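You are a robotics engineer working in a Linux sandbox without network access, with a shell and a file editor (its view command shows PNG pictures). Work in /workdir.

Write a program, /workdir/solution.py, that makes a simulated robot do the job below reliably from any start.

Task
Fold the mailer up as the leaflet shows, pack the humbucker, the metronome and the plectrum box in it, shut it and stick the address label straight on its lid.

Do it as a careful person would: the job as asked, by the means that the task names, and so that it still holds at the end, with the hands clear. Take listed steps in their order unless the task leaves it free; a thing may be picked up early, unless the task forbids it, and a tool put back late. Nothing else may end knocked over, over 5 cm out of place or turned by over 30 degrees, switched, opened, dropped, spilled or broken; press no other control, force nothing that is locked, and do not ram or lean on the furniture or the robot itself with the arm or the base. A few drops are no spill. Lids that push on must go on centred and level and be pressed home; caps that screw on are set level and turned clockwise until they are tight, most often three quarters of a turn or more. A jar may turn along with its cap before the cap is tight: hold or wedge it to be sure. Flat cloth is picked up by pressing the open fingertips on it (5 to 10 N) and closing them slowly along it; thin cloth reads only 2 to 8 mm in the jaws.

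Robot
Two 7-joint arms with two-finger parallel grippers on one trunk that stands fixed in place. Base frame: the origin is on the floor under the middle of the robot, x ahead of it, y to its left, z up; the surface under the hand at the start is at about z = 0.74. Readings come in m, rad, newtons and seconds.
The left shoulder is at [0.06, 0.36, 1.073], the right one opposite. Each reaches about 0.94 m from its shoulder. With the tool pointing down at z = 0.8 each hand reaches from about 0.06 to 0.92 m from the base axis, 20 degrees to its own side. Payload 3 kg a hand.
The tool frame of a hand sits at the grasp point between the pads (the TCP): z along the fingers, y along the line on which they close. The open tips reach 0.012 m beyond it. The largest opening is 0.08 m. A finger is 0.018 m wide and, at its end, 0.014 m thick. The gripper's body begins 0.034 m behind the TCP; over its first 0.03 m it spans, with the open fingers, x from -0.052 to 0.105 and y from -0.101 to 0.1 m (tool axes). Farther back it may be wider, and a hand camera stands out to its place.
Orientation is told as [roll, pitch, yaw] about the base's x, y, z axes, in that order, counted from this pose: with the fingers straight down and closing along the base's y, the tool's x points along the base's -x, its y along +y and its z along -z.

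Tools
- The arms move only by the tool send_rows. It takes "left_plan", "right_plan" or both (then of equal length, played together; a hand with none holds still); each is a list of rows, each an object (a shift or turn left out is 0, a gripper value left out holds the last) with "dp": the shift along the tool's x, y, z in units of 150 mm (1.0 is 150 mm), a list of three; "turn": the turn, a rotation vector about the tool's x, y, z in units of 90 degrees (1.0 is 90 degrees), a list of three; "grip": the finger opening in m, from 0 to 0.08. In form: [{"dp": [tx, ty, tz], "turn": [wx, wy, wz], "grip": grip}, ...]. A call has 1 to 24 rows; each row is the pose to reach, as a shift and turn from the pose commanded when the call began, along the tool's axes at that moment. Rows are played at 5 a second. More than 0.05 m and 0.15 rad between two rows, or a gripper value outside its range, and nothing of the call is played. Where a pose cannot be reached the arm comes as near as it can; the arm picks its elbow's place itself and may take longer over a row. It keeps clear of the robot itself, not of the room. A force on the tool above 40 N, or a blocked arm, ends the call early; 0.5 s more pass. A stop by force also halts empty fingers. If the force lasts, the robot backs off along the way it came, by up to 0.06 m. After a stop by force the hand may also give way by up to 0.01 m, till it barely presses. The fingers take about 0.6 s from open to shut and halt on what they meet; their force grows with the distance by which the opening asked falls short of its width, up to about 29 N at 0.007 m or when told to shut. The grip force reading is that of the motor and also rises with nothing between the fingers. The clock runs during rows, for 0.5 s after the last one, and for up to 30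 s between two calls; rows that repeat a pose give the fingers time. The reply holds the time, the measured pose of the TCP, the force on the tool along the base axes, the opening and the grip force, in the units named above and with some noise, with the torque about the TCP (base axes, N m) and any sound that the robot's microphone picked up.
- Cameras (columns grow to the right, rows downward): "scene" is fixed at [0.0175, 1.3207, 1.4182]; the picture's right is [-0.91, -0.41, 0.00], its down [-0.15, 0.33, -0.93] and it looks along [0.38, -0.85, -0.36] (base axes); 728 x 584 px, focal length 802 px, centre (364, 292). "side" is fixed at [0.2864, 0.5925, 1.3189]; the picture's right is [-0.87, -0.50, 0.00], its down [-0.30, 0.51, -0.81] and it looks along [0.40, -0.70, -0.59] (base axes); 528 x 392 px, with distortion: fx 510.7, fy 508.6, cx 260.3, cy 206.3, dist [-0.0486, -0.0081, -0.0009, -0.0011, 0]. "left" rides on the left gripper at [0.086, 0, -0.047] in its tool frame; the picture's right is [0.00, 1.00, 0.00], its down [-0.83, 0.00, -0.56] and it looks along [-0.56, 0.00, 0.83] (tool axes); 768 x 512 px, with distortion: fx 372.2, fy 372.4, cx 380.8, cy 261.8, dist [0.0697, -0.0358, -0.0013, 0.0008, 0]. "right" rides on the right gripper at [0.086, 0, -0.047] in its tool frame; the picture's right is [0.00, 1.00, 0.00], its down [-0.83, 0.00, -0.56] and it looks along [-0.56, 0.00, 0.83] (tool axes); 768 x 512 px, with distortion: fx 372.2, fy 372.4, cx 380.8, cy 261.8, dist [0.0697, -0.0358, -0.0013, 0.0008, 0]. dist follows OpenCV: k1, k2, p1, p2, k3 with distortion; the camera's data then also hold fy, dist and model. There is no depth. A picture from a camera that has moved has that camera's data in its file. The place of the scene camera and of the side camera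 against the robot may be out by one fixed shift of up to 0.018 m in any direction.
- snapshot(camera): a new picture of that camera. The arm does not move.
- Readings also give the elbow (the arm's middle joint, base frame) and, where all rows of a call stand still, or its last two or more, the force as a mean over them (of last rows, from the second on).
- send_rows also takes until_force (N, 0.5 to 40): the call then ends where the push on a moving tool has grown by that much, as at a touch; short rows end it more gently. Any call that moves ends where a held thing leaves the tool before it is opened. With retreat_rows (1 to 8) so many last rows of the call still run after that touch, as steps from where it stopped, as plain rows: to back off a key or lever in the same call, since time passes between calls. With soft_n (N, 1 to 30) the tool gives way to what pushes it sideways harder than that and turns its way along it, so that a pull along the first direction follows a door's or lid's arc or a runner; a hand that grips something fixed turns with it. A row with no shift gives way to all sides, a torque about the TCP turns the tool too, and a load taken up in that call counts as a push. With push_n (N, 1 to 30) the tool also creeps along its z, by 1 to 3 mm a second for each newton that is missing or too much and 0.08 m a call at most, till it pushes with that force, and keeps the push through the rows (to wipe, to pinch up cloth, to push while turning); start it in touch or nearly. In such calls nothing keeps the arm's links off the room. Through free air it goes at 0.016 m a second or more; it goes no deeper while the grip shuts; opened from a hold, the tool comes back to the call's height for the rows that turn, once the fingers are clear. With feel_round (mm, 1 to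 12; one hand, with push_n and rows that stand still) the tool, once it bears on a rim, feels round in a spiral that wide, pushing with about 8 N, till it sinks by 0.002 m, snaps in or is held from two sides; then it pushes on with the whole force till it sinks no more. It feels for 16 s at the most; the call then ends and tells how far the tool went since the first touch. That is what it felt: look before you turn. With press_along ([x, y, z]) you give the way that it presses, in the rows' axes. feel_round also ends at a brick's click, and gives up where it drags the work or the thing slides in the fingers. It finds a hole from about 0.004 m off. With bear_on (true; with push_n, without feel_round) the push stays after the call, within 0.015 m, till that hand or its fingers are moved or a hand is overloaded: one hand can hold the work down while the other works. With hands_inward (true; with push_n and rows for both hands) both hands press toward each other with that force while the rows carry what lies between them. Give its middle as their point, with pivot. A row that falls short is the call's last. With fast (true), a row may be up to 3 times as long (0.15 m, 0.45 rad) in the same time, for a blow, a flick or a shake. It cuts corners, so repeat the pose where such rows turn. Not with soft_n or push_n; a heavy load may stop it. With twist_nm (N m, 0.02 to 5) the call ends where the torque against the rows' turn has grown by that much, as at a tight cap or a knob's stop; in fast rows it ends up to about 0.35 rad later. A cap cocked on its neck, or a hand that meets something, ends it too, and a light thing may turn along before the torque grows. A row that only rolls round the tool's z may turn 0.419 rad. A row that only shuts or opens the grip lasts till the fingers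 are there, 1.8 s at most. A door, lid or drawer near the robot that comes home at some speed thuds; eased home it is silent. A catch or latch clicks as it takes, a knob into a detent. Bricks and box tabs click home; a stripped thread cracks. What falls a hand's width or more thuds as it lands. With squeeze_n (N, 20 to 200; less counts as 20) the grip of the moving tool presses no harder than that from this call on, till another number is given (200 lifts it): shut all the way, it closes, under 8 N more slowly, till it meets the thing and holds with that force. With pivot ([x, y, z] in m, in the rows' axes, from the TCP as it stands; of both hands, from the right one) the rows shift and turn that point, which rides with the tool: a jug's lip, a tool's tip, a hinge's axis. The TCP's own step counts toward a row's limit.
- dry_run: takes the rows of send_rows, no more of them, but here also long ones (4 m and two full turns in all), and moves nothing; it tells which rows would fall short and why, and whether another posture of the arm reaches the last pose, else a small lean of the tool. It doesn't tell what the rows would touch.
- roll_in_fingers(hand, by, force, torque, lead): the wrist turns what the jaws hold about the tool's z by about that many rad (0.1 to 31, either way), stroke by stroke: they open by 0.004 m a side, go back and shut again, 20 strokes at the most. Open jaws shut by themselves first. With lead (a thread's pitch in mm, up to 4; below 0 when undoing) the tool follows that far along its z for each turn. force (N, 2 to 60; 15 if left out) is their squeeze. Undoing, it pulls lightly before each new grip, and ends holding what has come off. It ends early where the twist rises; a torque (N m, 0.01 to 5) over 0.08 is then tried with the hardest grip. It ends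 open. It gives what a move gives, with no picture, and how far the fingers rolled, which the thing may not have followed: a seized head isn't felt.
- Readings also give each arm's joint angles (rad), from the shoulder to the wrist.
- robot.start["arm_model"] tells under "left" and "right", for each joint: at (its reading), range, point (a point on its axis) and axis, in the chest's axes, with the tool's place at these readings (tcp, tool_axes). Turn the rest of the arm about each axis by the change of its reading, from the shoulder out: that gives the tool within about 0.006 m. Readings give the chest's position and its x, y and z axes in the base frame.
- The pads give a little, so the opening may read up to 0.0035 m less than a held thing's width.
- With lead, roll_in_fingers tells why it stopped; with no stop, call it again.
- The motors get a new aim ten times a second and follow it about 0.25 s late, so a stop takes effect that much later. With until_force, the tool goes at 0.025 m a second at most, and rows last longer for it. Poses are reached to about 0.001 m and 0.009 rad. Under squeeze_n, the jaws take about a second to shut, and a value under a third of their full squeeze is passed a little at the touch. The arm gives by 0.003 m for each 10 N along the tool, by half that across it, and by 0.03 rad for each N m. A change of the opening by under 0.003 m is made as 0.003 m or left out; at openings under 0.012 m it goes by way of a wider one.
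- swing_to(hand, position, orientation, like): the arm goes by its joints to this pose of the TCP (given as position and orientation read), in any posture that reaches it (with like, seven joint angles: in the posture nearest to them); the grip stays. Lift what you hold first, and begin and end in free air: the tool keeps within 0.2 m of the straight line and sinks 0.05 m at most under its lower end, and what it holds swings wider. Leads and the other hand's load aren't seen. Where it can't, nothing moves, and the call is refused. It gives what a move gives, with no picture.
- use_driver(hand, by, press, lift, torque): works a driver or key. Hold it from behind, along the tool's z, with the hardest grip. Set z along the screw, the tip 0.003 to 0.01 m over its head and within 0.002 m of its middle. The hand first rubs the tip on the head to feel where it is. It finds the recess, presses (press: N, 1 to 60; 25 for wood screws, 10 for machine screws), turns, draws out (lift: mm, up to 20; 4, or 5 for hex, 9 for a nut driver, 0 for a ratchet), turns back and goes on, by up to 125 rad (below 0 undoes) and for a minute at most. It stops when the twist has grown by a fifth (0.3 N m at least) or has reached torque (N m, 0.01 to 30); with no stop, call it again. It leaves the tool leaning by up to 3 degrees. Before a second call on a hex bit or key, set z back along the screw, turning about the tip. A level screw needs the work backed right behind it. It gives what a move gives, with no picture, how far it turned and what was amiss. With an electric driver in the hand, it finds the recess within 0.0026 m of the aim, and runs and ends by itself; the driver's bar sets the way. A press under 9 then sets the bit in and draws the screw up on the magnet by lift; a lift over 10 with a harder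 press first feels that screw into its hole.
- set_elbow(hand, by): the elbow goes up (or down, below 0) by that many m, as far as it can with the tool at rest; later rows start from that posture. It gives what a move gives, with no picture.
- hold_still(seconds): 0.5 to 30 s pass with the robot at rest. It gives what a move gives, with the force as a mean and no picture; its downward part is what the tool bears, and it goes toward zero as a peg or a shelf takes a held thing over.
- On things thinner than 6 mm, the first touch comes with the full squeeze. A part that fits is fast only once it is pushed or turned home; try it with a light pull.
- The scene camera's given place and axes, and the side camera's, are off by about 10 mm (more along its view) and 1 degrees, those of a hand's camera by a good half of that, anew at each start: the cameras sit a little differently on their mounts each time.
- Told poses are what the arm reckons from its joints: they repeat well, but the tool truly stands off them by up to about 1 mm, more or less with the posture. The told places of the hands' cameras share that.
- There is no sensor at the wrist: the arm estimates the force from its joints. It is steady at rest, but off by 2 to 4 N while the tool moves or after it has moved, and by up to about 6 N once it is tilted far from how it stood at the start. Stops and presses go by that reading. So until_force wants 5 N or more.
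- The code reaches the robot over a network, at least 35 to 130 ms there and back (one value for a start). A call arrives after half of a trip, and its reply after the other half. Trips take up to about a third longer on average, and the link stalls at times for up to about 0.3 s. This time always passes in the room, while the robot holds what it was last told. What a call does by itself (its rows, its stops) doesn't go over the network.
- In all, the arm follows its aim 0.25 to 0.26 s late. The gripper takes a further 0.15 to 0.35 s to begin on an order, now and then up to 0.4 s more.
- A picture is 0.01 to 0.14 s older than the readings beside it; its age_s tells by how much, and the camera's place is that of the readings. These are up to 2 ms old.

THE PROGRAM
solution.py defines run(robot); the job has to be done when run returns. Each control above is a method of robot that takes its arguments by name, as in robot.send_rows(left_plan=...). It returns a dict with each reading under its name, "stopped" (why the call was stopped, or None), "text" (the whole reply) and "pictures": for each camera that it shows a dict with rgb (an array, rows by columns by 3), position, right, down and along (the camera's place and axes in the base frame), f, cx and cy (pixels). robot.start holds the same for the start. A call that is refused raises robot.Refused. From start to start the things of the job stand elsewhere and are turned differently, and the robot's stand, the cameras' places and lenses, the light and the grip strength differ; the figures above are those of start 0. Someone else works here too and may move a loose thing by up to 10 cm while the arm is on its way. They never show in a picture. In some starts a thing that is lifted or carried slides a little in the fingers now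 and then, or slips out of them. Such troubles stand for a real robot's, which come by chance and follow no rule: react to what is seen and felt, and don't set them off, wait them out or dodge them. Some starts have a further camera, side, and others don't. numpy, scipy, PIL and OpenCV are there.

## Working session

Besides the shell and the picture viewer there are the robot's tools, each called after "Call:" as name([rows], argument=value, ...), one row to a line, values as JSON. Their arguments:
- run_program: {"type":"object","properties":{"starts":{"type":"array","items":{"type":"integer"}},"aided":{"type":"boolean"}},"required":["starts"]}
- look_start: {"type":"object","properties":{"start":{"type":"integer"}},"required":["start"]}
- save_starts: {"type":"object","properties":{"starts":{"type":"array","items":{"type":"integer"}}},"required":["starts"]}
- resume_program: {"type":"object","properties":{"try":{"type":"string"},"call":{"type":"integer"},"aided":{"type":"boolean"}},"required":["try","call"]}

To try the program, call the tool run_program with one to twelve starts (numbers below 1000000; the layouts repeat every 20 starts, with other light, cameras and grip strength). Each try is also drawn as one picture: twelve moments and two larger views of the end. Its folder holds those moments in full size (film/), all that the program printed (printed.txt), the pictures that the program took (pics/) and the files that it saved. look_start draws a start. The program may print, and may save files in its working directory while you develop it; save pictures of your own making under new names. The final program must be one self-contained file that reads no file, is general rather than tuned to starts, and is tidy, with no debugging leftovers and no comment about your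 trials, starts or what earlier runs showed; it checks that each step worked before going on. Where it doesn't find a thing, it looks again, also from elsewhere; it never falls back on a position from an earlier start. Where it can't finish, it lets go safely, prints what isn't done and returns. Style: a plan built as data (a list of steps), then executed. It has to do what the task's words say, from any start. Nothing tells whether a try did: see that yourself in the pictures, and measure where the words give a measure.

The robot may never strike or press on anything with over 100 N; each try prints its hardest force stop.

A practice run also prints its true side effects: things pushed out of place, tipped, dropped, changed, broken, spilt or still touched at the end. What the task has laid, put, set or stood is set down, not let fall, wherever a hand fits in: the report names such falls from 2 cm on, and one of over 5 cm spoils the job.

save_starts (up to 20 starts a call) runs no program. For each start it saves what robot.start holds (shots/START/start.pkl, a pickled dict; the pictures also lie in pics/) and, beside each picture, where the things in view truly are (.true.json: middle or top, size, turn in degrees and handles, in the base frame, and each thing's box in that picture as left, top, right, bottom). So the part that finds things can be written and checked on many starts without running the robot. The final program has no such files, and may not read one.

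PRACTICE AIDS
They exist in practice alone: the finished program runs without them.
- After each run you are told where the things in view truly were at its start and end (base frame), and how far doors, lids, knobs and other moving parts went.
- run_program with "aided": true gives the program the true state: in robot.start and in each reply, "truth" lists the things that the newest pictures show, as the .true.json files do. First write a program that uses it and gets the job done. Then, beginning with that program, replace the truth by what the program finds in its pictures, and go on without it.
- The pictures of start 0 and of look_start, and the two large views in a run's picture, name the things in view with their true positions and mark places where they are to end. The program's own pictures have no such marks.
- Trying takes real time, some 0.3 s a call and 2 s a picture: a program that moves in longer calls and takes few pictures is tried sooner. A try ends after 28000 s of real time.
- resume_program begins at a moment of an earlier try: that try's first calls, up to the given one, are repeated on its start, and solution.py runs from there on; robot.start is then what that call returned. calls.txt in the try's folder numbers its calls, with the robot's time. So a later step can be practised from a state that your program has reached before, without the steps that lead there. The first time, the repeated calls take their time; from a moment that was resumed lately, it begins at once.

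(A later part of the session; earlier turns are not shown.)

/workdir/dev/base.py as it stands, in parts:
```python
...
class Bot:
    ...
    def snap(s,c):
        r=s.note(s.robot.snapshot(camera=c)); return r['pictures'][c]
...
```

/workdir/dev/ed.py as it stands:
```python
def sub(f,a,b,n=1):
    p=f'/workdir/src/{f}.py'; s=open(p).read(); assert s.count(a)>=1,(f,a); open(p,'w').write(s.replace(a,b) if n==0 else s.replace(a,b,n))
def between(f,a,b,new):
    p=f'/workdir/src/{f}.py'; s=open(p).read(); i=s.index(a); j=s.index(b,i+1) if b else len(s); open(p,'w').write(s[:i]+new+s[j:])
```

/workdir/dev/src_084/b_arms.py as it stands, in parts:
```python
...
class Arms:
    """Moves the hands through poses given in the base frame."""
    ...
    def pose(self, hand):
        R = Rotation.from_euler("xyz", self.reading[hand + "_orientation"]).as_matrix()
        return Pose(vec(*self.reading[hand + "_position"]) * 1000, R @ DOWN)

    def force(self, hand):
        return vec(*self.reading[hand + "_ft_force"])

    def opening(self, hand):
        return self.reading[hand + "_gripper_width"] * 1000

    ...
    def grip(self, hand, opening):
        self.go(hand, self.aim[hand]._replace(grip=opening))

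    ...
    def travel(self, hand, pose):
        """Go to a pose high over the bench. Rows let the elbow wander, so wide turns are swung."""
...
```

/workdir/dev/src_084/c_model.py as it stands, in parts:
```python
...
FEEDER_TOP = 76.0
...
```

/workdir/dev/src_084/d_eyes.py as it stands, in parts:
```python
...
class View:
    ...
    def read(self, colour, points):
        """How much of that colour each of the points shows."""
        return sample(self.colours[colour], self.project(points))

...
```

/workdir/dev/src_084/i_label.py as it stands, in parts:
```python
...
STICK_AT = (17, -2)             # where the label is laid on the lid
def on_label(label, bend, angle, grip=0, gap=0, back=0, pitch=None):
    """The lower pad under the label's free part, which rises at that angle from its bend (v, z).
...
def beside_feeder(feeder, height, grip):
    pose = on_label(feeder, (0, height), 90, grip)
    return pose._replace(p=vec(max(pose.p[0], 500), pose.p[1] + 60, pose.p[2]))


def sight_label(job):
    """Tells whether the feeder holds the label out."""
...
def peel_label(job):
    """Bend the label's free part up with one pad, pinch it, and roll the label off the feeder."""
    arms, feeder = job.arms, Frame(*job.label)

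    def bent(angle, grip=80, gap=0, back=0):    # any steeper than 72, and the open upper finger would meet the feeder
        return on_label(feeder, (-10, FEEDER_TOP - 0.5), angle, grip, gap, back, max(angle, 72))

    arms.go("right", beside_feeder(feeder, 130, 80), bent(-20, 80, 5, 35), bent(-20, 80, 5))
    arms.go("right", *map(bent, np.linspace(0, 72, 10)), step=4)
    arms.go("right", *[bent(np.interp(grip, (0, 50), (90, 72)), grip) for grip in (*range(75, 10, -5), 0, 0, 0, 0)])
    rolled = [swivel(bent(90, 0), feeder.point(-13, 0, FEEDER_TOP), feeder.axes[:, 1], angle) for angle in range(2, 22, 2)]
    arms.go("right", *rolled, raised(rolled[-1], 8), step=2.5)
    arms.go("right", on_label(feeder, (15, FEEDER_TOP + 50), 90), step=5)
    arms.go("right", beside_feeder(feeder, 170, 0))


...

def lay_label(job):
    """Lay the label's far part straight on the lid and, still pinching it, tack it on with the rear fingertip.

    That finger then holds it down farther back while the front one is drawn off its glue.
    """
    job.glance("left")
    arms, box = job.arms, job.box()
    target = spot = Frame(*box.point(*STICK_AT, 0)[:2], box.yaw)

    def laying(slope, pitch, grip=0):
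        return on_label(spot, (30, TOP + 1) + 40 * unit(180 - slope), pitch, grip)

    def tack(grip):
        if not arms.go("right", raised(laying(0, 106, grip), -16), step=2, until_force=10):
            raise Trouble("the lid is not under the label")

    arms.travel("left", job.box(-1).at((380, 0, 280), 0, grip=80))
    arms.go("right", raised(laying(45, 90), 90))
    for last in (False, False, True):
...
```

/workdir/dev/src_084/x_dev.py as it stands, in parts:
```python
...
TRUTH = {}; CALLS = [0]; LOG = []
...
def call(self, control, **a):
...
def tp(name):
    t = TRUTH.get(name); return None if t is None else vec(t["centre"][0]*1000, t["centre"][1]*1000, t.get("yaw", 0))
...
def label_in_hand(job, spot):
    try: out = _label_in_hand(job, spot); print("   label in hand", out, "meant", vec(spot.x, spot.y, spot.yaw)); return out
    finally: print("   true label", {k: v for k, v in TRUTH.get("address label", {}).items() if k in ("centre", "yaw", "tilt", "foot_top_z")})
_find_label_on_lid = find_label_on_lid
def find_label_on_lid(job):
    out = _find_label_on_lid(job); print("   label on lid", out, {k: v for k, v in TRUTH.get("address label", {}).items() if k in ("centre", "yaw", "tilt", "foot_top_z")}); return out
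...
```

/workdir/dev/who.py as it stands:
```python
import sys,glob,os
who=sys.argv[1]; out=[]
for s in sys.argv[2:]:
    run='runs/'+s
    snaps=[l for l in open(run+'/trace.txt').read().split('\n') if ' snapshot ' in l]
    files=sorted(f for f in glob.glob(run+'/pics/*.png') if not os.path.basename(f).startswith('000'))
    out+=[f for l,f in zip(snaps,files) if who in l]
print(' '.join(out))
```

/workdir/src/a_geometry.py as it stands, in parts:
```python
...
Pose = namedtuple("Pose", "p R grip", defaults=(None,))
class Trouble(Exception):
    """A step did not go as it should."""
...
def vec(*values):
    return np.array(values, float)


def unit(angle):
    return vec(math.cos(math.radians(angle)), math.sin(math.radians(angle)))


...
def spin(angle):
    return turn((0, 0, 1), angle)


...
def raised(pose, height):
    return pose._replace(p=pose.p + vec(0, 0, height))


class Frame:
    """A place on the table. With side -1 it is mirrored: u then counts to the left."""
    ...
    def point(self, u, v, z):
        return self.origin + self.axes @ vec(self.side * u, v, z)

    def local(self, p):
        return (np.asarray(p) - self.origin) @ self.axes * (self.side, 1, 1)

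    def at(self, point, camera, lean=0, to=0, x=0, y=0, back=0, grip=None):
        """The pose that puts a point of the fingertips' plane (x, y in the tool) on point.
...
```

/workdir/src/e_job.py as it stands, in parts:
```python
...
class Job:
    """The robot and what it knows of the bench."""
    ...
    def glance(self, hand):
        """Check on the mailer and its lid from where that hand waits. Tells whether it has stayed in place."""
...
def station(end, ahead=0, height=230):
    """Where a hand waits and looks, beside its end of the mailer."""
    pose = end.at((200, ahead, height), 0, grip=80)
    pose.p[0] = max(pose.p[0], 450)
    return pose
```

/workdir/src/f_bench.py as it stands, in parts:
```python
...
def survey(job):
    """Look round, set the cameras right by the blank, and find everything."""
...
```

View /tmp/m.png

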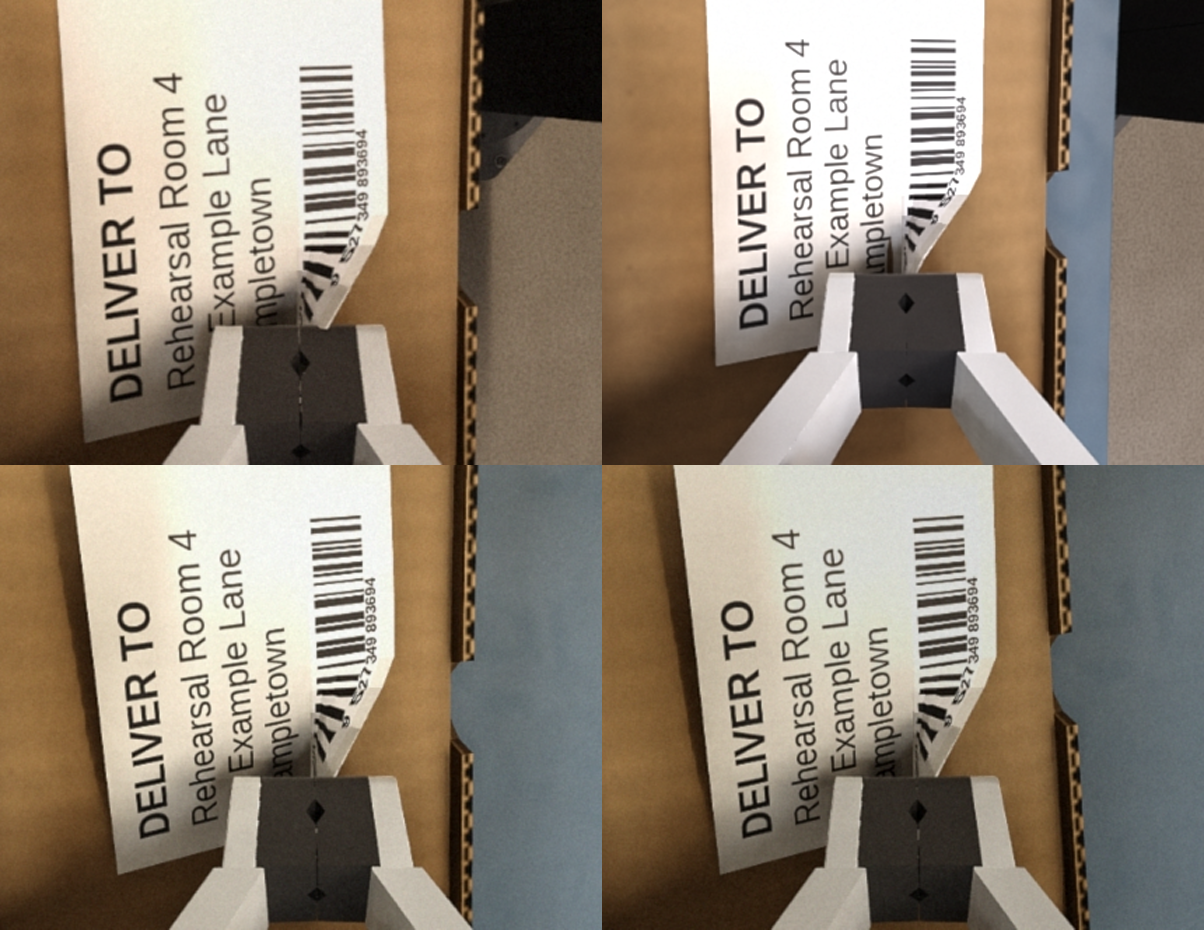

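```bash
cd /workdir && cat /tmp/t18_5.txt | cut -c1-250; cat > src/x_exp.py <<'EOF'

# ================= label experiment on the feeder
def lab(job, tag, snap=True):
    a = job.arms
    if snap: a.call("snapshot", camera="right")
    f = Frame(*job.label); t = TRUTH.get("address label", {})
    print(f"[{CALLS[0]}] {tag:18s} p{f.local(a.pose('right').p)} aim{f.local(a.aim['right'].p)} F{a.force('right') @ f.axes} w{a.opening('right'):.1f}" + (f" true {f.local(vec(*t['centre'])*1000)} yaw {t.get('yaw')} tilt {t.get('tilt')}" if snap and t else ""))
def run(robot):
    job = Job(robot); arms = job.arms
    try:
        survey(job); print("seen", sight_label(job), job.label, tp("address label")); print(TRUTH.get("address label"))
        feeder = Frame(*job.label)
        def bent(angle, grip=80, gap=0, back=0):
            return on_label(feeder, (-10, FEEDER_TOP - 0.5), angle, grip, gap, back, max(angle, 72))
        def shifted(pose, dv, dz): return pose._replace(p=pose.p + feeder.axes @ vec(0, dv, dz))
        def go(tag, *poses, snap=False, **k):
            try: arms.go("right", *poses, **k)
            except Trouble as t: print("   TROUBLE", t)
            lab(job, tag, snap)
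        go("start", beside_feeder(feeder, 130, 80), bent(-20, 80, 5, 35), bent(-20, 80, 5), snap=True)
        go("72", *map(bent, np.linspace(0, 72, 10)), step=4, snap=True)
        go("30", *[bent(np.interp(grip, (0, 50), (90, 72)), grip) for grip in range(75, 25, -5)], snap=True)
        go("14", *[bent(90, g) for g in (24, 18, 14, 14, 14)], snap=True)
        for dv, dz in ((0, 3), (2.5, 0), (-2.5, 0), (0, 0), (0, -2)):
            go(f"open {dv} {dz}", *[shifted(bent(90, 14), dv, dz)] * 4)
            go(f"hand in", *[shifted(bent(90, 0), dv, dz)._replace(grip=14)] * 0, *[shifted(bent(90, 0), dv, dz)] * 5, snap=True)
    except Exception: print(traceback.format_exc())
    print(" " * 3000)
EOF
./build.sh src/x_dev.py src/x_exp.py
```

```text
== 9 pack the humbucker
    True t=61 [510.  60. -90.] fw90 bw90 l6 lfe90 lbe90 low90 lwt90 liw90 rfe90 rbe90 row90 rwt90 riw90 | [511.  101.2   0.1] [529.4 336.4  -5.4] [645.1 373.2 -29.5]
     in box [-41.2   1.    0.1] [-276.4   19.4   -5.4] [-313.2  135.1  -29.5]
== 10 pack the metronome
Trouble while trying to pack the metronome: left force passed its limit [57.  32.5 85.9]
    True t=93 [510.  60. -90.] fw90 bw90 l6 lfe90 lbe90 low90 lwt90 liw90 rfe90 rbe90 row90 rwt90 riw90 | [511.  101.2   0.1] [531.6 335.5  -5.2] [644.  371.1 -29.5]
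    !! watch left:body+pedals 84.7
     in box [-41.2   1.    0.1] [-275.5   21.6   -5.2] [-311.1  134.   -29.5]
== 11 push the metronome to the back
    True t=105 [510.  60. -90.] fw90 bw90 l6 lfe90 lbe90 low90 lwt90 liw90 rfe90 rbe90 row90 rwt90 riw90 | [511.  101.2   0.1] [531.6 335.5  -5.2] [643.4 370.1 -29.4]
    !! watch apart 0.18; watch left:wrist+tuck flap 0
     in box [-41.2   1.    0.1] [-275.5   21.6   -5.2] [-310.1  133.4  -29.4]
== 12 pack the plectrum box
Trouble while trying to pack the plectrum box: left force passed its limit [-0.2 -0.5 78.4]
    True t=137 [510.  60. -90.] fw90 bw90 l6 lfe90 lbe90 low90 lwt90 liw90 rfe90 rbe90 row90 rwt90 riw90 | [511.  101.2   0.1] [531.6 335.5  -5.2] [641.4 366.2 -28.8]
    !! watch left:tip1+pedals 19.5; watch left:tip-1+pedals 18.7
     in box [-41.2   1.    0.1] [-275.5   21.6   -5.2] [-306.2  131.4  -28.8]
```

Call:
run_program(starts=[208,216,206,203], aided=true)

```text
start 208: the program ran to its end; ended at 82 s after 70 calls; force stops 0; side effects: po label is still touched; picture: runs/088_start208/film.png
truly, at the start (base frame, m): mailer middle [0.582, -0.034, 0.741], turned -98.0 degrees; humbucker middle [0.574, 0.282, 0.75], turned -160.0 degrees; mailer inside top [0.586, -0.035, 0.743], turned -98.0 degrees; metronome middle [0.74, 0.198, 0.749], turned 95.0 degrees; plectrum box middle [0.475, 0.196, 0.749], turned -135.0 degrees; address label middle [0.494, -0.453, 0.816], turned -56.0 degrees; mailer right inner wall middle [0.555, -0.216, 0.741], turned to 0.0 degrees (shut 90.0, open 0.0); mailer right wall top middle [0.559, -0.188, 0.741], turned to -0.0 degrees (shut 90.0, open 0.0); label feeder middle [0.538, -0.424, 0.777], turned -56.0 degrees; mailer right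 outer wall middle [0.564, -0.158, 0.741], turned to -0.0 degrees (shut 90.0, open 0.0); mailer right front ear middle [0.489, -0.139, 0.741], turned to -0.0 degrees (shut 90.0, open 0.0); mailer right back ear middle [0.641, -0.161, 0.741], turned to 0.0 degrees (shut 90.0, open 0.0); mailer right lid wing middle [0.72, -0.162, 0.741], turned to 0.0 degrees (shut 90.0, open 0.0); power plug middle [0.637, 0.401, 0.745], turned 90.0 degrees; mailer left inner wall middle [0.608, 0.148, 0.741], turned to 0.0 degrees (shut 90.0, open 0.0); mailer front wall middle [0.505, -0.023, 0.741], turned to 0.0 degrees (shut 90.0, open 0.0)
truly, at the end (base frame, m): mailer middle [0.582, -0.034, 0.741], turned -98.0 degrees; humbucker middle [0.574, 0.282, 0.75], turned -160.0 degrees; mailer inside top [0.586, -0.035, 0.743], turned -98.0 degrees; metronome middle [0.74, 0.198, 0.749], turned 95.0 degrees; plectrum box middle [0.475, 0.196, 0.749], turned -135.0 degrees; address label middle [0.501, -0.453, 0.825], turned -56.0 degrees; label feeder middle [0.537, -0.423, 0.777], turned -56.0 degrees; mailer right inner wall middle [0.555, -0.216, 0.741], turned to 0.0 degrees (shut 90.0, open 0.0); mailer right wall top middle [0.559, -0.188, 0.741], turned to -0.0 degrees (shut 90.0, open 0.0); mailer right outer wall middle [0.564, -0.158, 0.741], turned to -0.0 degrees (shut 90.0, open 0.0); mailer left inner wall middle [0.608, 0.148, 0.741], turned to 0.0 degrees (shut 90.0, open 0.0); mailer right front ear middle [0.489, -0.139, 0.741], turned to -0.0 degrees (shut 90.0, open 0.0); mailer left wall top middle [0.604, 0.119, 0.741], turned to -0.0 degrees (shut 90.0, open 0.0); mailer left front ear middle [0.523, 0.093, 0.741], turned to -0.0 degrees (shut 90.0, open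 0.0); mailer left outer wall middle [0.6, 0.089, 0.741], turned to -0.0 degrees (shut 90.0, open 0.0); mailer right back ear middle [0.641, -0.161, 0.741], turned to 0.0 degrees (shut 90.0, open 0.0)
truly, parts that move: mailer right inner wall turns from 90 (shut) to 0 (open) degrees: 0 at the start, 0 to 0 on the way, 0 at the end; mailer right wall top turns from 90 (shut) to 0 (open) degrees: -0 at the start, -0 to -0 on the way, -0 at the end; mailer right outer wall turns from 90 (shut) to 0 (open) degrees: -0 at the start, -0 to -0 on the way, -0 at the end; mailer right front ear turns from 90 (shut) to 0 (open) degrees: -0 at the start, -0 to -0 on the way, -0 at the end; mailer right back ear turns from 90 (shut) to 0 (open) degrees: 0 at the start, 0 to 0 on the way, 0 at the end; mailer right lid wing turns from 90 (shut) to 0 (open) degrees: 0 at the start, 0 to 0 on the way, 0 at the end; mailer left inner wall turns from 90 (shut) to 0 (open) degrees: 0 at the start, 0 to 0 on the way, 0 at the end; mailer front wall turns from 90 (shut) to 0 (open) degrees: 0 at the start, 0 to 0 on the way, 0 at the end

start 216: the program ran to its end; ended at 82 s after 70 calls; force stops 0; side effects: po label is still touched; picture: runs/088_start216/film.png
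truly, at the start (base frame, m): mailer middle [0.567, -0.014, 0.741], turned 96.0 degrees; humbucker middle [0.402, 0.231, 0.75], turned -131.0 degrees; mailer inside top [0.563, -0.014, 0.743], turned 96.0 degrees; metronome middle [0.55, 0.338, 0.749], turned 68.0 degrees; plectrum box middle [0.652, 0.234, 0.749], turned -86.0 degrees; address label middle [0.423, -0.272, 0.816], turned -91.0 degrees; power plug middle [0.537, 0.401, 0.745], turned 90.0 degrees; power plug middle [0.537, 0.443, 0.745], turned 90.0 degrees; label feeder middle [0.476, -0.273, 0.777], turned -91.0 degrees; patch plug middle [0.544, 0.487, 0.746], turned 90.0 degrees; mailer right inner wall middle [0.549, 0.169, 0.741], turned to 0.0 degrees (shut 90.0, open 0.0); mailer left inner wall middle [0.585, -0.197, 0.741], turned to 0.0 degrees (shut 90.0, open 0.0); mailer left wall top middle [0.582, -0.168, 0.741], turned to -0.0 degrees (shut 90.0, open 0.0); mailer left outer wall middle [0.579, -0.138, 0.741], turned to -0.0 degrees (shut 90.0, open 0.0); mailer right wall top middle [0.552, 0.14, 0.741], turned to -0.0 degrees (shut 90.0, open 0.0); patch plug middle [0.544, 0.529, 0.746], turned 90.0 degrees
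truly, at the end (base frame, m): mailer middle [0.567, -0.014, 0.741], turned 96.0 degrees; humbucker middle [0.402, 0.231, 0.75], turned -131.0 degrees; mailer inside top [0.563, -0.014, 0.743], turned 96.0 degrees; metronome middle [0.55, 0.338, 0.749], turned 68.0 degrees; plectrum box middle [0.652, 0.234, 0.749], turned -86.0 degrees; address label middle [0.423, -0.272, 0.825], turned -91.0 degrees; label feeder middle [0.476, -0.272, 0.777], turned -91.0 degrees; mailer left lid wing middle [0.423, -0.134, 0.741], turned to 0.0 degrees (shut 90.0, open 0.0); mailer left back ear middle [0.502, -0.138, 0.741], turned to 0.0 degrees (shut 90.0, open 0.0); mailer left inner wall middle [0.585, -0.197, 0.741], turned to 0.0 degrees (shut 90.0, open 0.0); mailer left wall top middle [0.582, -0.168, 0.741], turned to -0.0 degrees (shut 90.0, open 0.0); mailer left outer wall middle [0.579, -0.138, 0.741], turned to -0.0 degrees (shut 90.0, open 0.0); mailer lid middle [0.413, -0.029, 0.741], turned to -0.0 degrees (shut 90.0, open 0.0); mailer tuck flap middle [0.341, -0.036, 0.741], turned to -0.0 degrees (shut 90.0, open 0.0); mailer back wall middle [0.489, -0.021, 0.741], turned to -0.0 degrees (shut 90.0, open 0.0); mailer left front ear middle [0.654, -0.123, 0.741], turned to -0.0 degrees (shut 90.0, open 0.0)
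truly, parts that move: mailer right inner wall turns from 90 (shut) to 0 (open) degrees: 0 at the start, 0 to 0 on the way, 0 at the end; mailer left inner wall turns from 90 (shut) to 0 (open) degrees: 0 at the start, 0 to 0 on the way, 0 at the end; mailer left wall top turns from 90 (shut) to 0 (open) degrees: -0 at the start, -0 to -0 on the way, -0 at the end; mailer left outer wall turns from 90 (shut) to 0 (open) degrees: -0 at the start, -0 to -0 on the way, -0 at the end; mailer right wall top turns from 90 (shut) to 0 (open) degrees: -0 at the start, -0 to -0 on the way, -0 at the end; mailer right back ear turns from 90 (shut) to 0 (open) degrees: 0 at the start, 0 to 0 on the way, 0 at the end; mailer left front ear turns from 90 (shut) to 0 (open) degrees: -0 at the start, -0 to -0 on the way, -0 at the end; mailer right lid wing turns from 90 (shut) to 0 (open) degrees: 0 at the start, 0 to 0 on the way, 0 at the end

start 206: the program ran to its end; ended at 83 s after 70 calls; force stops 0; side effects: po label is still touched; picture: runs/088_start206/film.png
truly, at the start (base frame, m): mailer middle [0.57, 0.076, 0.741], turned 58.0 degrees; humbucker middle [0.42, 0.393, 0.75], turned -110.0 degrees; mailer inside top [0.567, 0.078, 0.743], turned 58.0 degrees; metronome middle [0.507, 0.339, 0.749], turned -128.0 degrees; plectrum box middle [0.61, 0.375, 0.749], turned 12.0 degrees; address label middle [0.483, -0.409, 0.816], turned -61.0 degrees; power plug middle [0.587, 0.451, 0.745], turned 90.0 degrees; power plug middle [0.587, 0.493, 0.745], turned 90.0 degrees; power lead middle [0.475, 0.472, 0.742]; patch plug middle [0.594, 0.537, 0.746], turned 90.0 degrees; mailer right lid wing middle [0.495, 0.248, 0.741], turned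 to 0.0 degrees (shut 90.0, open 0.0); mailer right back ear middle [0.568, 0.216, 0.741], turned to 0.0 degrees (shut 90.0, open 0.0); mailer left back ear middle [0.443, 0.017, 0.741], turned to 0.0 degrees (shut 90.0, open 0.0); mailer left inner wall middle [0.473, -0.08, 0.741], turned to 0.0 degrees (shut 90.0, open 0.0); mailer right inner wall middle [0.668, 0.232, 0.741], turned to 0.0 degrees (shut 90.0, open 0.0); mailer left wall top middle [0.488, -0.055, 0.741], turned to -0.0 degrees (shut 90.0, open 0.0)
truly, at the end (base frame, m): mailer middle [0.57, 0.076, 0.741], turned 58.0 degrees; humbucker middle [0.42, 0.393, 0.75], turned -110.0 degrees; mailer inside top [0.567, 0.078, 0.743], turned 58.0 degrees; metronome middle [0.507, 0.339, 0.749], turned -128.0 degrees; plectrum box middle [0.61, 0.375, 0.749], turned 12.0 degrees; address label middle [0.489, -0.409, 0.825], turned -62.0 degrees; label feeder middle [0.529, -0.384, 0.777], turned -62.0 degrees; mailer right back ear middle [0.568, 0.216, 0.741], turned to 0.0 degrees (shut 90.0, open 0.0); mailer right outer wall middle [0.637, 0.182, 0.741], turned to -0.0 degrees (shut 90.0, open 0.0); mailer right lid wing middle [0.495, 0.248, 0.741], turned to 0.0 degrees (shut 90.0, open 0.0); mailer back wall middle [0.504, 0.117, 0.741], turned to -0.0 degrees (shut 90.0, open 0.0); mailer right wall top middle [0.653, 0.207, 0.741], turned to -0.0 degrees (shut 90.0, open 0.0); mailer right inner wall middle [0.668, 0.232, 0.741], turned to 0.0 degrees (shut 90.0, open 0.0); mailer left inner wall middle [0.473, -0.08, 0.741], turned to 0.0 degrees (shut 90.0, open 0.0); mailer lid middle [0.439, 0.158, 0.741], turned to -0.0 degrees (shut 90.0, open 0.0); mailer right front ear middle [0.698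, 0.135, 0.741], turned to -0.0 degrees (shut 90.0, open 0.0)
truly, parts that move: mailer right lid wing turns from 90 (shut) to 0 (open) degrees: 0 at the start, 0 to 0 on the way, 0 at the end; mailer right back ear turns from 90 (shut) to 0 (open) degrees: 0 at the start, 0 to 0 on the way, 0 at the end; mailer left back ear turns from 90 (shut) to 0 (open) degrees: 0 at the start, 0 to 0 on the way, 0 at the end; mailer left inner wall turns from 90 (shut) to 0 (open) degrees: 0 at the start, 0 to 0 on the way, 0 at the end; mailer right inner wall turns from 90 (shut) to 0 (open) degrees: 0 at the start, 0 to 0 on the way, 0 at the end; mailer left wall top turns from 90 (shut) to 0 (open) degrees: -0 at the start, -0 to -0 on the way, -0 at the end; mailer lid turns from 90 (shut) to 0 (open) degrees: -0 at the start, -0 to -0 on the way, -0 at the end; mailer tuck flap turns from 90 (shut) to 0 (open) degrees: -0 at the start, -0 to -0 on the way, -0 at the end

start 203: the program ran to its end; ended at 80 s after 70 calls; force stops 0; side effects: po label is still touched; picture: runs/088_start203/film.png
truly, at the start (base frame, m): mailer middle [0.458, -0.035, 0.741], turned -88.0 degrees; humbucker middle [0.415, 0.229, 0.75], turned -148.0 degrees; mailer inside top [0.462, -0.035, 0.743], turned -88.0 degrees; metronome middle [0.59, 0.279, 0.749], turned -172.0 degrees; plectrum box middle [0.541, 0.181, 0.749], turned 37.0 degrees; address label middle [0.454, -0.343, 0.816], turned -96.0 degrees; mailer left inner wall middle [0.451, 0.148, 0.741], turned to 0.0 degrees (shut 90.0, open 0.0); mailer left wall top middle [0.452, 0.119, 0.741], turned to -0.0 degrees (shut 90.0, open 0.0); label feeder middle [0.506, -0.349, 0.777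], turned -96.0 degrees; mailer left outer wall middle [0.453, 0.089, 0.741], turned to -0.0 degrees (shut 90.0, open 0.0); power plug middle [0.537, 0.451, 0.745], turned 90.0 degrees; power lead middle [0.425, 0.472, 0.742]; mailer left back ear middle [0.53, 0.084, 0.741], turned to 0.0 degrees (shut 90.0, open 0.0); mailer right lid wing middle [0.617, -0.136, 0.741], turned to 0.0 degrees (shut 90.0, open 0.0); mailer left front ear middle [0.377, 0.079, 0.741], turned to -0.0 degrees (shut 90.0, open 0.0); mailer right back ear middle [0.538, -0.15, 0.741], turned to 0.0 degrees (shut 90.0, open 0.0)
truly, at the end (base frame, m): mailer middle [0.458, -0.035, 0.741], turned -88.0 degrees; humbucker middle [0.415, 0.229, 0.75], turned -148.0 degrees; mailer inside top [0.462, -0.035, 0.743], turned -88.0 degrees; metronome middle [0.59, 0.279, 0.749], turned -172.0 degrees; plectrum box middle [0.541, 0.181, 0.749], turned 37.0 degrees; address label middle [0.453, -0.343, 0.825], turned -96.0 degrees; label feeder middle [0.506, -0.348, 0.777], turned -96.0 degrees; mailer right inner wall middle [0.464, -0.219, 0.741], turned to 0.0 degrees (shut 90.0, open 0.0); mailer right wall top middle [0.463, -0.19, 0.741], turned to -0.0 degrees (shut 90.0, open 0.0); mailer right outer wall middle [0.462, -0.16, 0.741], turned to -0.0 degrees (shut 90.0, open 0.0); mailer right front ear middle [0.385, -0.155, 0.741], turned to -0.0 degrees (shut 90.0, open 0.0); mailer right back ear middle [0.538, -0.15, 0.741], turned to 0.0 degrees (shut 90.0, open 0.0); mailer right lid wing middle [0.617, -0.136, 0.741], turned to 0.0 degrees (shut 90.0, open 0.0); mailer front wall middle [0.38, -0.038, 0.741], turned to 0.0 degrees (shut 90.0, open 0.0); mailer back wall middle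 [0.536, -0.033, 0.741], turned to -0.0 degrees (shut 90.0, open 0.0); mailer left back ear middle [0.53, 0.084, 0.741], turned to 0.0 degrees (shut 90.0, open 0.0)
truly, parts that move: mailer left inner wall turns from 90 (shut) to 0 (open) degrees: 0 at the start, 0 to 0 on the way, 0 at the end; mailer left wall top turns from 90 (shut) to 0 (open) degrees: -0 at the start, -0 to -0 on the way, -0 at the end; mailer left outer wall turns from 90 (shut) to 0 (open) degrees: -0 at the start, -0 to -0 on the way, -0 at the end; mailer left back ear turns from 90 (shut) to 0 (open) degrees: 0 at the start, 0 to 0 on the way, 0 at the end; mailer right lid wing turns from 90 (shut) to 0 (open) degrees: 0 at the start, 0 to 0 on the way, 0 at the end; mailer left front ear turns from 90 (shut) to 0 (open) degrees: -0 at the start, -0 to -0 on the way, -0 at the end; mailer right back ear turns from 90 (shut) to 0 (open) degrees: 0 at the start, 0 to 0 on the way, 0 at the end; mailer right inner wall turns from 90 (shut) to 0 (open) degrees: 0 at the start, 0 to 0 on the way, 0 at the end
```

```bash
cd /workdir; for r in runs/088_*; do echo "## $r"; grep -v "^ *$\|share" $r/printed.txt | cut -c1-330; done; cat /tmp/t18_1.txt | cut -c1-200; python dev/who.py "lab" 088_start208 088_start216
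```

```text
## runs/088_start203
seen True [ 453.6 -344.   -96.2] [ 454. -343.  -96.]
{'name': 'address label', 'centre': [0.454, -0.343, 0.816], 'size': [0.08, 0.06, 0.0], 'yaw': -96.0, 'tilt': 0, 'foot_top_z': [0.815, 0.816]}
[49] start              p[-30.3   4.   81.5] aim[-31.    4.2  81. ] F[-0.3  0.1 -0.2] w80.0 true [-1.   0.3 76. ] yaw -96.0 tilt 0
[51] 72                 p[-30.7  21.2 107.1] aim[-31.   21.9 106.9] F[ 1.4 -1.1 -0.7] w80.0 true [-0.   0.4 85. ] yaw -96.0 tilt 0
[53] 30                 p[-30.6   0.3  98. ] aim[-31.   1.  98.] F[ 0.9 -1.  -1.3] w30.2 true [-0.   0.4 85. ] yaw -96.0 tilt 0
[55] 14                 p[-30.2  -3.1  95.5] aim[-31.   -3.   95.5] F[ 0.8 -0.   1.1] w14.3 true [-0.   0.4 85. ] yaw -96.0 tilt 0
[56] open 0 3           p[-30.1  -2.9  98.4] aim[-31.   -3.   98.5] F[ 1.   0.7 -0.3] w14.3
[58] hand in            p[-30.4 -10.5  98.5] aim[-31.  -10.   98.5] F[-0.6 -0.2  1. ] w0.3 true [-0.   0.4 85. ] yaw -96.0 tilt 0
[59] open 2.5 0         p[-30.3  -1.3  95.8] aim[-31.   -0.5  95.5] F[-0.5 -1.4  1.4] w14.3
[61] hand in            p[-30.4 -10.3  95.3] aim[-31.   -7.5  95.5] F[ 2.5 -7.4  1.5] w0.3 true [-0.   0.4 85. ] yaw -96.0 tilt 0
[62] open -2.5 0        p[-30.9  -5.8  95.4] aim[-31.   -5.5  95.5] F[ 0.7 -0.6  0.5] w14.3
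[64] hand in            p[-30.4 -11.1  96. ] aim[-31.  -12.5  95.5] F[ 3.   4.6 -0.4] w0.3 true [ 0.1 -0.6 86. ] yaw -96.0 tilt 0
[65] open 0 0           p[-30.2  -3.1  96.1] aim[-31.   -3.   95.5] F[ 0.1 -0.8 -0.1] w14.3
[67] hand in            p[-30.5 -11.   96.3] aim[-31.  -10.   95.5] F[ 0.9 -3.6  3.7] w0.3 true [ 0.1 -0.6 85. ] yaw -96.0 tilt 0
[68] open 0 -2          p[-30.6  -3.2  94.7] aim[-31.   -3.   93.5] F[ 0.5 -0.8  3.3] w14.3
[70] hand in            p[-30.4 -10.9  93.8] aim[-31.  -10.   93.5] F[ 1.  -2.4 -0.3] w0.3 true [-0.9 -0.7 85. ] yaw -96.0 tilt 0
## runs/088_start206
seen True [ 484.1 -410.3  -61.3] [ 483. -409.  -61.]
{'name': 'address label', 'centre': [0.483, -0.409, 0.816], 'size': [0.08, 0.06, 0.0], 'yaw': -61.0, 'tilt': 0, 'foot_top_z': [0.815, 0.816]}
[49] start              p[-30.8   4.   81. ] aim[-31.    4.2  81. ] F[-1.2  0.8 -1.4] w80.0 true [-1.7 -0.4 76. ] yaw -61.0 tilt 0
[51] 72                 p[-31.1  21.5 106.4] aim[-31.   21.9 106.9] F[-1.8  0.2 -0.4] w80.0 true [ 1.2  4.9 85. ] yaw -61.0 tilt 0
[53] 30                 p[-30.4   0.7  97.6] aim[-31.   1.  98.] F[-2.2 -0.2 -0.1] w30.1 true [ 1.2  4.9 85. ] yaw -62.0 tilt 0
[55] 14                 p[-30.6  -3.2  95. ] aim[-31.   -3.   95.5] F[-0.8  1.2 -2.5] w14.3 true [ 1.2  4.9 85. ] yaw -62.0 tilt 0
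[56] open 0 3           p[-30.8  -2.8  97.8] aim[-31.   -3.   98.5] F[ 0.2 -0.8 -2.1] w14.3
[58] hand in            p[-30.9 -10.6  97.9] aim[-31.  -10.   98.5] F[-2.1 -0.1 -1.2] w0.3 true [ 1.2  4.9 85. ] yaw -62.0 tilt 0
[59] open 2.5 0         p[-30.9  -0.9  95. ] aim[-31.   -0.5  95.5] F[-1.9 -0.6 -0.5] w14.3
[61] hand in            p[-31.3  -9.8  99.8] aim[-31.   -7.5  95.5] F[-0.7 -9.6 16.3] w0.3 true [ 1.2  4.9 85. ] yaw -62.0 tilt 0
[62] open -2.5 0        p[-31.5  -5.5  95.6] aim[-31.   -5.5  95.5] F[-1.2 -1.3 -0.5] w14.3
[64] hand in            p[-31.1 -11.2  95.7] aim[-31.  -12.5  95.5] F[ 0.8  4.4 -0.8] w0.3 true [ 1.2  4.9 85. ] yaw -62.0 tilt 0
[65] open 0 0           p[-30.9  -3.2  95.3] aim[-31.   -3.   95.5] F[-0.7 -0.8 -2.9] w14.3
[67] hand in            p[-31.3 -10.6  95.5] aim[-31.  -10.   95.5] F[-2.5 -0.9  0.3] w0.3 true [ 1.2  4.9 85. ] yaw -62.0 tilt 0
[68] open 0 -2          p[-30.8  -3.6  93.1] aim[-31.   -3.   93.5] F[-0.8 -0.  -0.2] w14.3
[70] hand in            p[-31.1 -11.1  92.9] aim[-31.  -10.   93.5] F[-1.5 -2.1  1. ] w0.3 true [ 1.2  4.9 85. ] yaw -62.0 tilt 0
## runs/088_start208
seen True [ 494.6 -453.3  -56. ] [ 494. -453.  -56.]
{'name': 'address label', 'centre': [0.494, -0.453, 0.816], 'size': [0.08, 0.06, 0.0], 'yaw': -56.0, 'tilt': 0, 'foot_top_z': [0.815, 0.816]}
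[49] start              p[-31.    3.7  80.8] aim[-31.    4.2  81. ] F[0.6 1.1 2.5] w79.9 true [-0.6 -0.3 76. ] yaw -56.0 tilt 0
[51] 72                 p[-30.7  22.  106.9] aim[-31.   21.9 106.9] F[ 0.7 -0.1  2.2] w79.9 true [ 3.3  5.5 86. ] yaw -56.0 tilt 0
[53] 30                 p[-30.3   0.7  97.6] aim[-31.   1.  98.] F[0.5 1.3 2.3] w29.9 true [ 3.3  5.5 85. ] yaw -56.0 tilt 0
[55] 14                 p[-30.8  -3.4  95.4] aim[-31.   -3.   95.5] F[ 1.1 -0.   2.7] w13.7 true [ 3.3  5.5 85. ] yaw -56.0 tilt 0
[56] open 0 3           p[-31.3  -3.2  98.4] aim[-31.   -3.   98.5] F[1.  1.  2.4] w13.7
[58] hand in            p[-30.6 -10.7  98.5] aim[-31.  -10.   98.5] F[ 0.8 -0.8  3.2] w0.4 true [ 3.3  5.5 86. ] yaw -56.0 tilt 0
[59] open 2.5 0         p[-31.3  -0.5  95.3] aim[-31.   -0.5  95.5] F[1.9 1.2 2.3] w14.0
[61] hand in            p[-30.8 -10.5  95.1] aim[-31.   -7.5  95.5] F[ 1.1 -6.8  2.2] w0.4 true [ 3.3  5.5 85. ] yaw -56.0 tilt 0
[62] open -2.5 0        p[-30.9  -5.7  95.1] aim[-31.   -5.5  95.5] F[1.8 0.1 1.3] w14.0
[64] hand in            p[-31.6 -11.2  96.8] aim[-31.  -12.5  95.5] F[1.1 4.9 4.7] w0.4 true [ 3.3  5.5 85. ] yaw -56.0 tilt 0
[65] open 0 0           p[-30.9  -3.6  95.5] aim[-31.   -3.   95.5] F[ 1.6 -1.3  2.7] w14.0
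[67] hand in            p[-30.7 -10.4  96.5] aim[-31.  -10.   95.5] F[ 2.2 -0.8  5.5] w0.4 true [ 3.3  5.5 85. ] yaw -56.0 tilt 0
[68] open 0 -2          p[-31.1  -3.2  94.4] aim[-31.   -3.   93.5] F[ 1.2 -1.1  5.2] w14.0
[70] hand in            p[-30.8 -10.4  94.7] aim[-31.  -10.   93.5] F[ 1.8 -1.7  6.2] w0.4 true [ 3.3  5.5 85. ] yaw -56.0 tilt 0
## runs/088_start216
seen True [ 423.3 -272.2  -90.6] [ 423. -272.  -91.]
{'name': 'address label', 'centre': [0.423, -0.272, 0.816], 'size': [0.08, 0.06, 0.0], 'yaw': -91.0, 'tilt': 0, 'foot_top_z': [0.815, 0.816]}
[49] start              p[-31.3   5.2  81.3] aim[-31.    4.2  81. ] F[-1.8  0.5  0.2] w79.9 true [-0.2 -0.4 76. ] yaw -91.0 tilt 0
[51] 72                 p[-30.9  22.4 106.6] aim[-31.   21.9 106.9] F[-1.8 -0.1  0.3] w79.9 true [-0.2 -0.4 86. ] yaw -91.0 tilt 0
[53] 30                 p[-30.8   1.6  98.3] aim[-31.   1.  98.] F[-1.4 -0.  -0.4] w30.2 true [-0.2 -0.4 85. ] yaw -91.0 tilt 0
[55] 14                 p[-30.5  -2.4  95.4] aim[-31.   -3.   95.5] F[-1.5 -0.  -0.4] w14.1 true [-0.2 -0.4 85. ] yaw -91.0 tilt 0
[56] open 0 3           p[-30.6  -2.2  98.4] aim[-31.   -3.   98.5] F[-0.9 -0.2 -1.5] w14.1
[58] hand in            p[-30.5 -10.5  98.2] aim[-31.  -10.   98.5] F[-2.1 -3.8  0.5] w0.3 true [-0.2 -0.4 85. ] yaw -91.0 tilt 0
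[59] open 2.5 0         p[-30.4  -0.3  95.9] aim[-31.   -0.5  95.5] F[-1.4 -0.1 -0.2] w14.3
[61] hand in            p[-31.  -10.3  96. ] aim[-31.   -7.5  95.5] F[-1.9 -8.7  1.7] w0.3 true [-0.2 -0.4 85. ] yaw -91.0 tilt 0
[62] open -2.5 0        p[-30.9  -4.8  95.7] aim[-31.   -5.5  95.5] F[-0.6 -0.7 -0.6] w14.3
[64] hand in            p[-30.9 -11.1  95.9] aim[-31.  -12.5  95.5] F[-0.   3.4  0.4] w0.3 true [-0.2 -0.4 85. ] yaw -91.0 tilt 0
[65] open 0 0           p[-30.9  -3.   95.8] aim[-31.   -3.   95.5] F[-0.9  0.2 -0.4] w14.3
[67] hand in            p[-31.  -11.   95.4] aim[-31.  -10.   95.5] F[-1.6 -2.3  0.7] w0.3 true [-0.2 -0.4 85. ] yaw -91.0 tilt 0
[68] open 0 -2          p[-31.3  -2.6  94.1] aim[-31.   -3.   93.5] F[-0.9 -0.3  0.6] w14.3
[70] hand in            p[-31.2 -10.7  94.4] aim[-31.  -10.   93.5] F[-1.  -2.2  0.2] w0.3 true [-0.2 -0.4 85. ] yaw -91.0 tilt 0
== 9 pack the humbucker
    True t=65 [520.  60. -90.] fw90 bw90 l6 lfe90 lbe90 low90 lwt90 liw90 rfe90 rbe90 row90 rwt90 riw90 | [523.  101.2  -0.1] [560. 340.  20.] [650. 340. -30.]
     in box [-41.2   3.   -0.1] [-280.   40.   20.] [-280.  130.  -30.]
== 10 pack the metronome
    True t=91 [520.  60. -90.] fw90 bw90 l6 lfe90 lbe90 low90 lwt90 liw90 rfe90 rbe90 row90 rwt90 riw90 | [523.  104.   -0.1] [522.9  33.2   0.1] [650. 340. -30.]
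    !! watch apart 0.18
     in box [-44.    3.   -0.1] [26.8  2.9  0.1] [-280.  130.  -30.]
== 11 push the metronome to the back
    True t=103 [520.  60. -90.] fw90 bw90 l6 lfe90 lbe90 low90 lwt90 liw90 rfe90 rbe90 row90 rwt90 riw90 | [523.  104.   -0.1] [545.6  33.2   0.1] [650. 340. -30.]
    !! watch apart 0.18
     in box [-44.    3.   -0.1] [26.8 25.6  0.1] [-280.  130.  -30.]
== 12 pack the plectrum box
    True t=133 [520.  60. -90.] fw90 bw90 l6 lfe90 lbe90 low90 lwt90 liw90 rfe90 rbe90 row90 rwt90 riw90 | [523.  104.   -0.1] [545.6  33.2   0.1] [502.8  32.   -0.1]
    !! watch apart 0.18
     in box [-44.    3.   -0.1] [26.8 25.6  0.1] [ 28.  -17.2  -0.1]
runs/088_start208/pics/056_right.png runs/088_start208/pics/059_right.png runs/088_start208/pics/061_right.png runs/088_start208/pics/064_right.png runs/088_start208/pics/066_right.png runs/088_start208/pics/069_right.png runs/088_start208/pics/073_right.png runs/088_start208/pics/077_right.png runs/088_start208/pics/080_right.png runs/088_start208/pics/084_right.png runs/088_start216/pics/055_right.png runs/088_start216/pics/058_right.png runs/088_start216/pics/060_right.png runs/088_start216/pics/063_right.png runs/088_start216/pics/065_right.png runs/088_start216/pics/068_right.png runs/088_start216/pics/072_right.png runs/088_start216/pics/076_right.png runs/088_start216/pics/079_right.png runs/088_start216/pics/083_right.png
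```

```bash
cd /workdir && cat > /tmp/e2.py <<'EOF'
exec(open('dev/ed.py').read())
sub('i_label','(-10, FEEDER_TOP - 0.5)','(-10.7, FEEDER_TOP - 0.5)')
sub('i_label','''    arms.go("right", *[bent(np.interp(grip, (0, 50), (90, 72)), grip) for grip in (*range(75, 10, -5), 0, 0, 0, 0)])
''','''    arms.go("right", *[bent(np.interp(grip, (20, 50), (90, 72)), grip) for grip in (*range(74, 13, -5), 14, 14)])
    with suppress(Trouble):     # the closing pads may ride up the label for a moment; they hold it all the same
        arms.go("right", *[bent(90, 0)] * 5)
''')
between('i_label','def lay_label','def find_label_on_lid','''def lay_label(job, target):
    """Lay the label's far part down, pinch the rest anew once it lies flat, and slide it to the target.

    The rear fingertip tacks it on, and then holds it down farther back while the front one is drawn off its glue.
    """
    arms, spot = job.arms, target

    def laying(slope, pitch, grip=0, up=0):
        return raised(on_label(spot, (30, TOP + 1) + 40 * unit(180 - slope), pitch, grip), up)

    def tack(grip):
        if not arms.go("right", laying(0, 106, grip, -16), step=2, until_force=10):
            raise Trouble("the lid is not under the label")

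    arms.go("right", laying(45, 90, up=90))
    arms.go("right", laying(45, 45, up=25), *[laying(slope, 90 - slope, up=2) for slope in range(45, -1, -5)], step=6)
    arms.go("right", *[laying(0, 90, up=up)._replace(grip=14) for up in (2, 2, 2, 1, 0, -1, -2, -3, -3.5)])
    arms.grip("right", 0)
    for _ in range(3):
        arms.go("right", laying(0, 90, up=-2), step=3)
        x, y, yaw = label_in_hand(job, spot) - (spot.x, spot.y, spot.yaw)
        wanted = Frame(*(target.origin - spin(-yaw) @ (x, y, 0))[:2], target.yaw - yaw)
        if abs(wanted.yaw - spot.yaw) < 1.5 and np.linalg.norm(wanted.origin - spot.origin) < 6:
            break
        spot = wanted
    arms.go("right", laying(0, 106, up=2), step=3)
    tack(0)
    arms.go("right", *[laying(0, 90, grip, -1.5) for grip in (0, 0, 14, 20, 20)], laying(0, 106, 20, 2), step=3)
    tack(20)
    held = raised(arms.aim["right"], -1.5)
    arms.go("right", *[Pose(held.p + held.R[:, 1] * (grip - 20) / 2, held.R, grip) for grip in range(20, 64, 4)])
    arms.go("right", raised(arms.aim["right"], 20), step=4)
    arms.go("right", raised(arms.aim["right"], 110))


''')
sub('i_label','''    lay_label(job)
''','''    job.glance("left")
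    box = job.box()
    job.arms.travel("left", job.box(-1).at((380, 0, 280), 0, grip=80))
    lay_label(job, Frame(*box.point(*STICK_AT, 0)[:2], box.yaw))
    job.arms.travel("right", station(box))
''')
EOF
python /tmp/e2.py; cat > src/x_exp.py <<'EOF'

# ================= label experiment on the feeder
def lab(job, tag, snap=True):
    a = job.arms
    if snap: a.call("snapshot", camera="right")
    f = Frame(*job.label); t = TRUTH.get("address label", {})
    print(f"[{CALLS[0]}] {tag:10s} p{f.local(a.pose('right').p)} aim{f.local(a.aim['right'].p)} F{a.force('right') @ f.axes} w{a.opening('right'):.1f}" + (f" true {f.local(vec(*t['centre'])*1000)} yaw {t.get('yaw')-f.yaw:.1f} tilt {t.get('tilt')} {t.get('foot_top_z')}" if snap and t else ""))
def run(robot):
    global TOP
    job = Job(robot); arms = job.arms
    try:
        survey(job); print("seen", sight_label(job), job.label, tp("address label"))
        feeder = Frame(*job.label); go = Arms.go; snap = [False]
        def logged(self, hand, *poses, **k):
            try: return go(self, hand, *poses, **k)
            finally: lab(job, traceback.extract_stack()[-2].name, snap[0])
        Arms.go = logged
        peel_label(job); snap[0] = True
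        TOP = FEEDER_TOP - 0.5
        lay_label(job, Frame(*feeder.point(0, 72, 0)[:2], feeder.yaw))
    except Exception: print(traceback.format_exc())
    print(" " * 3000)
EOF
./build.sh src/x_dev.py src/x_exp.py
```

```text
(no output)
```

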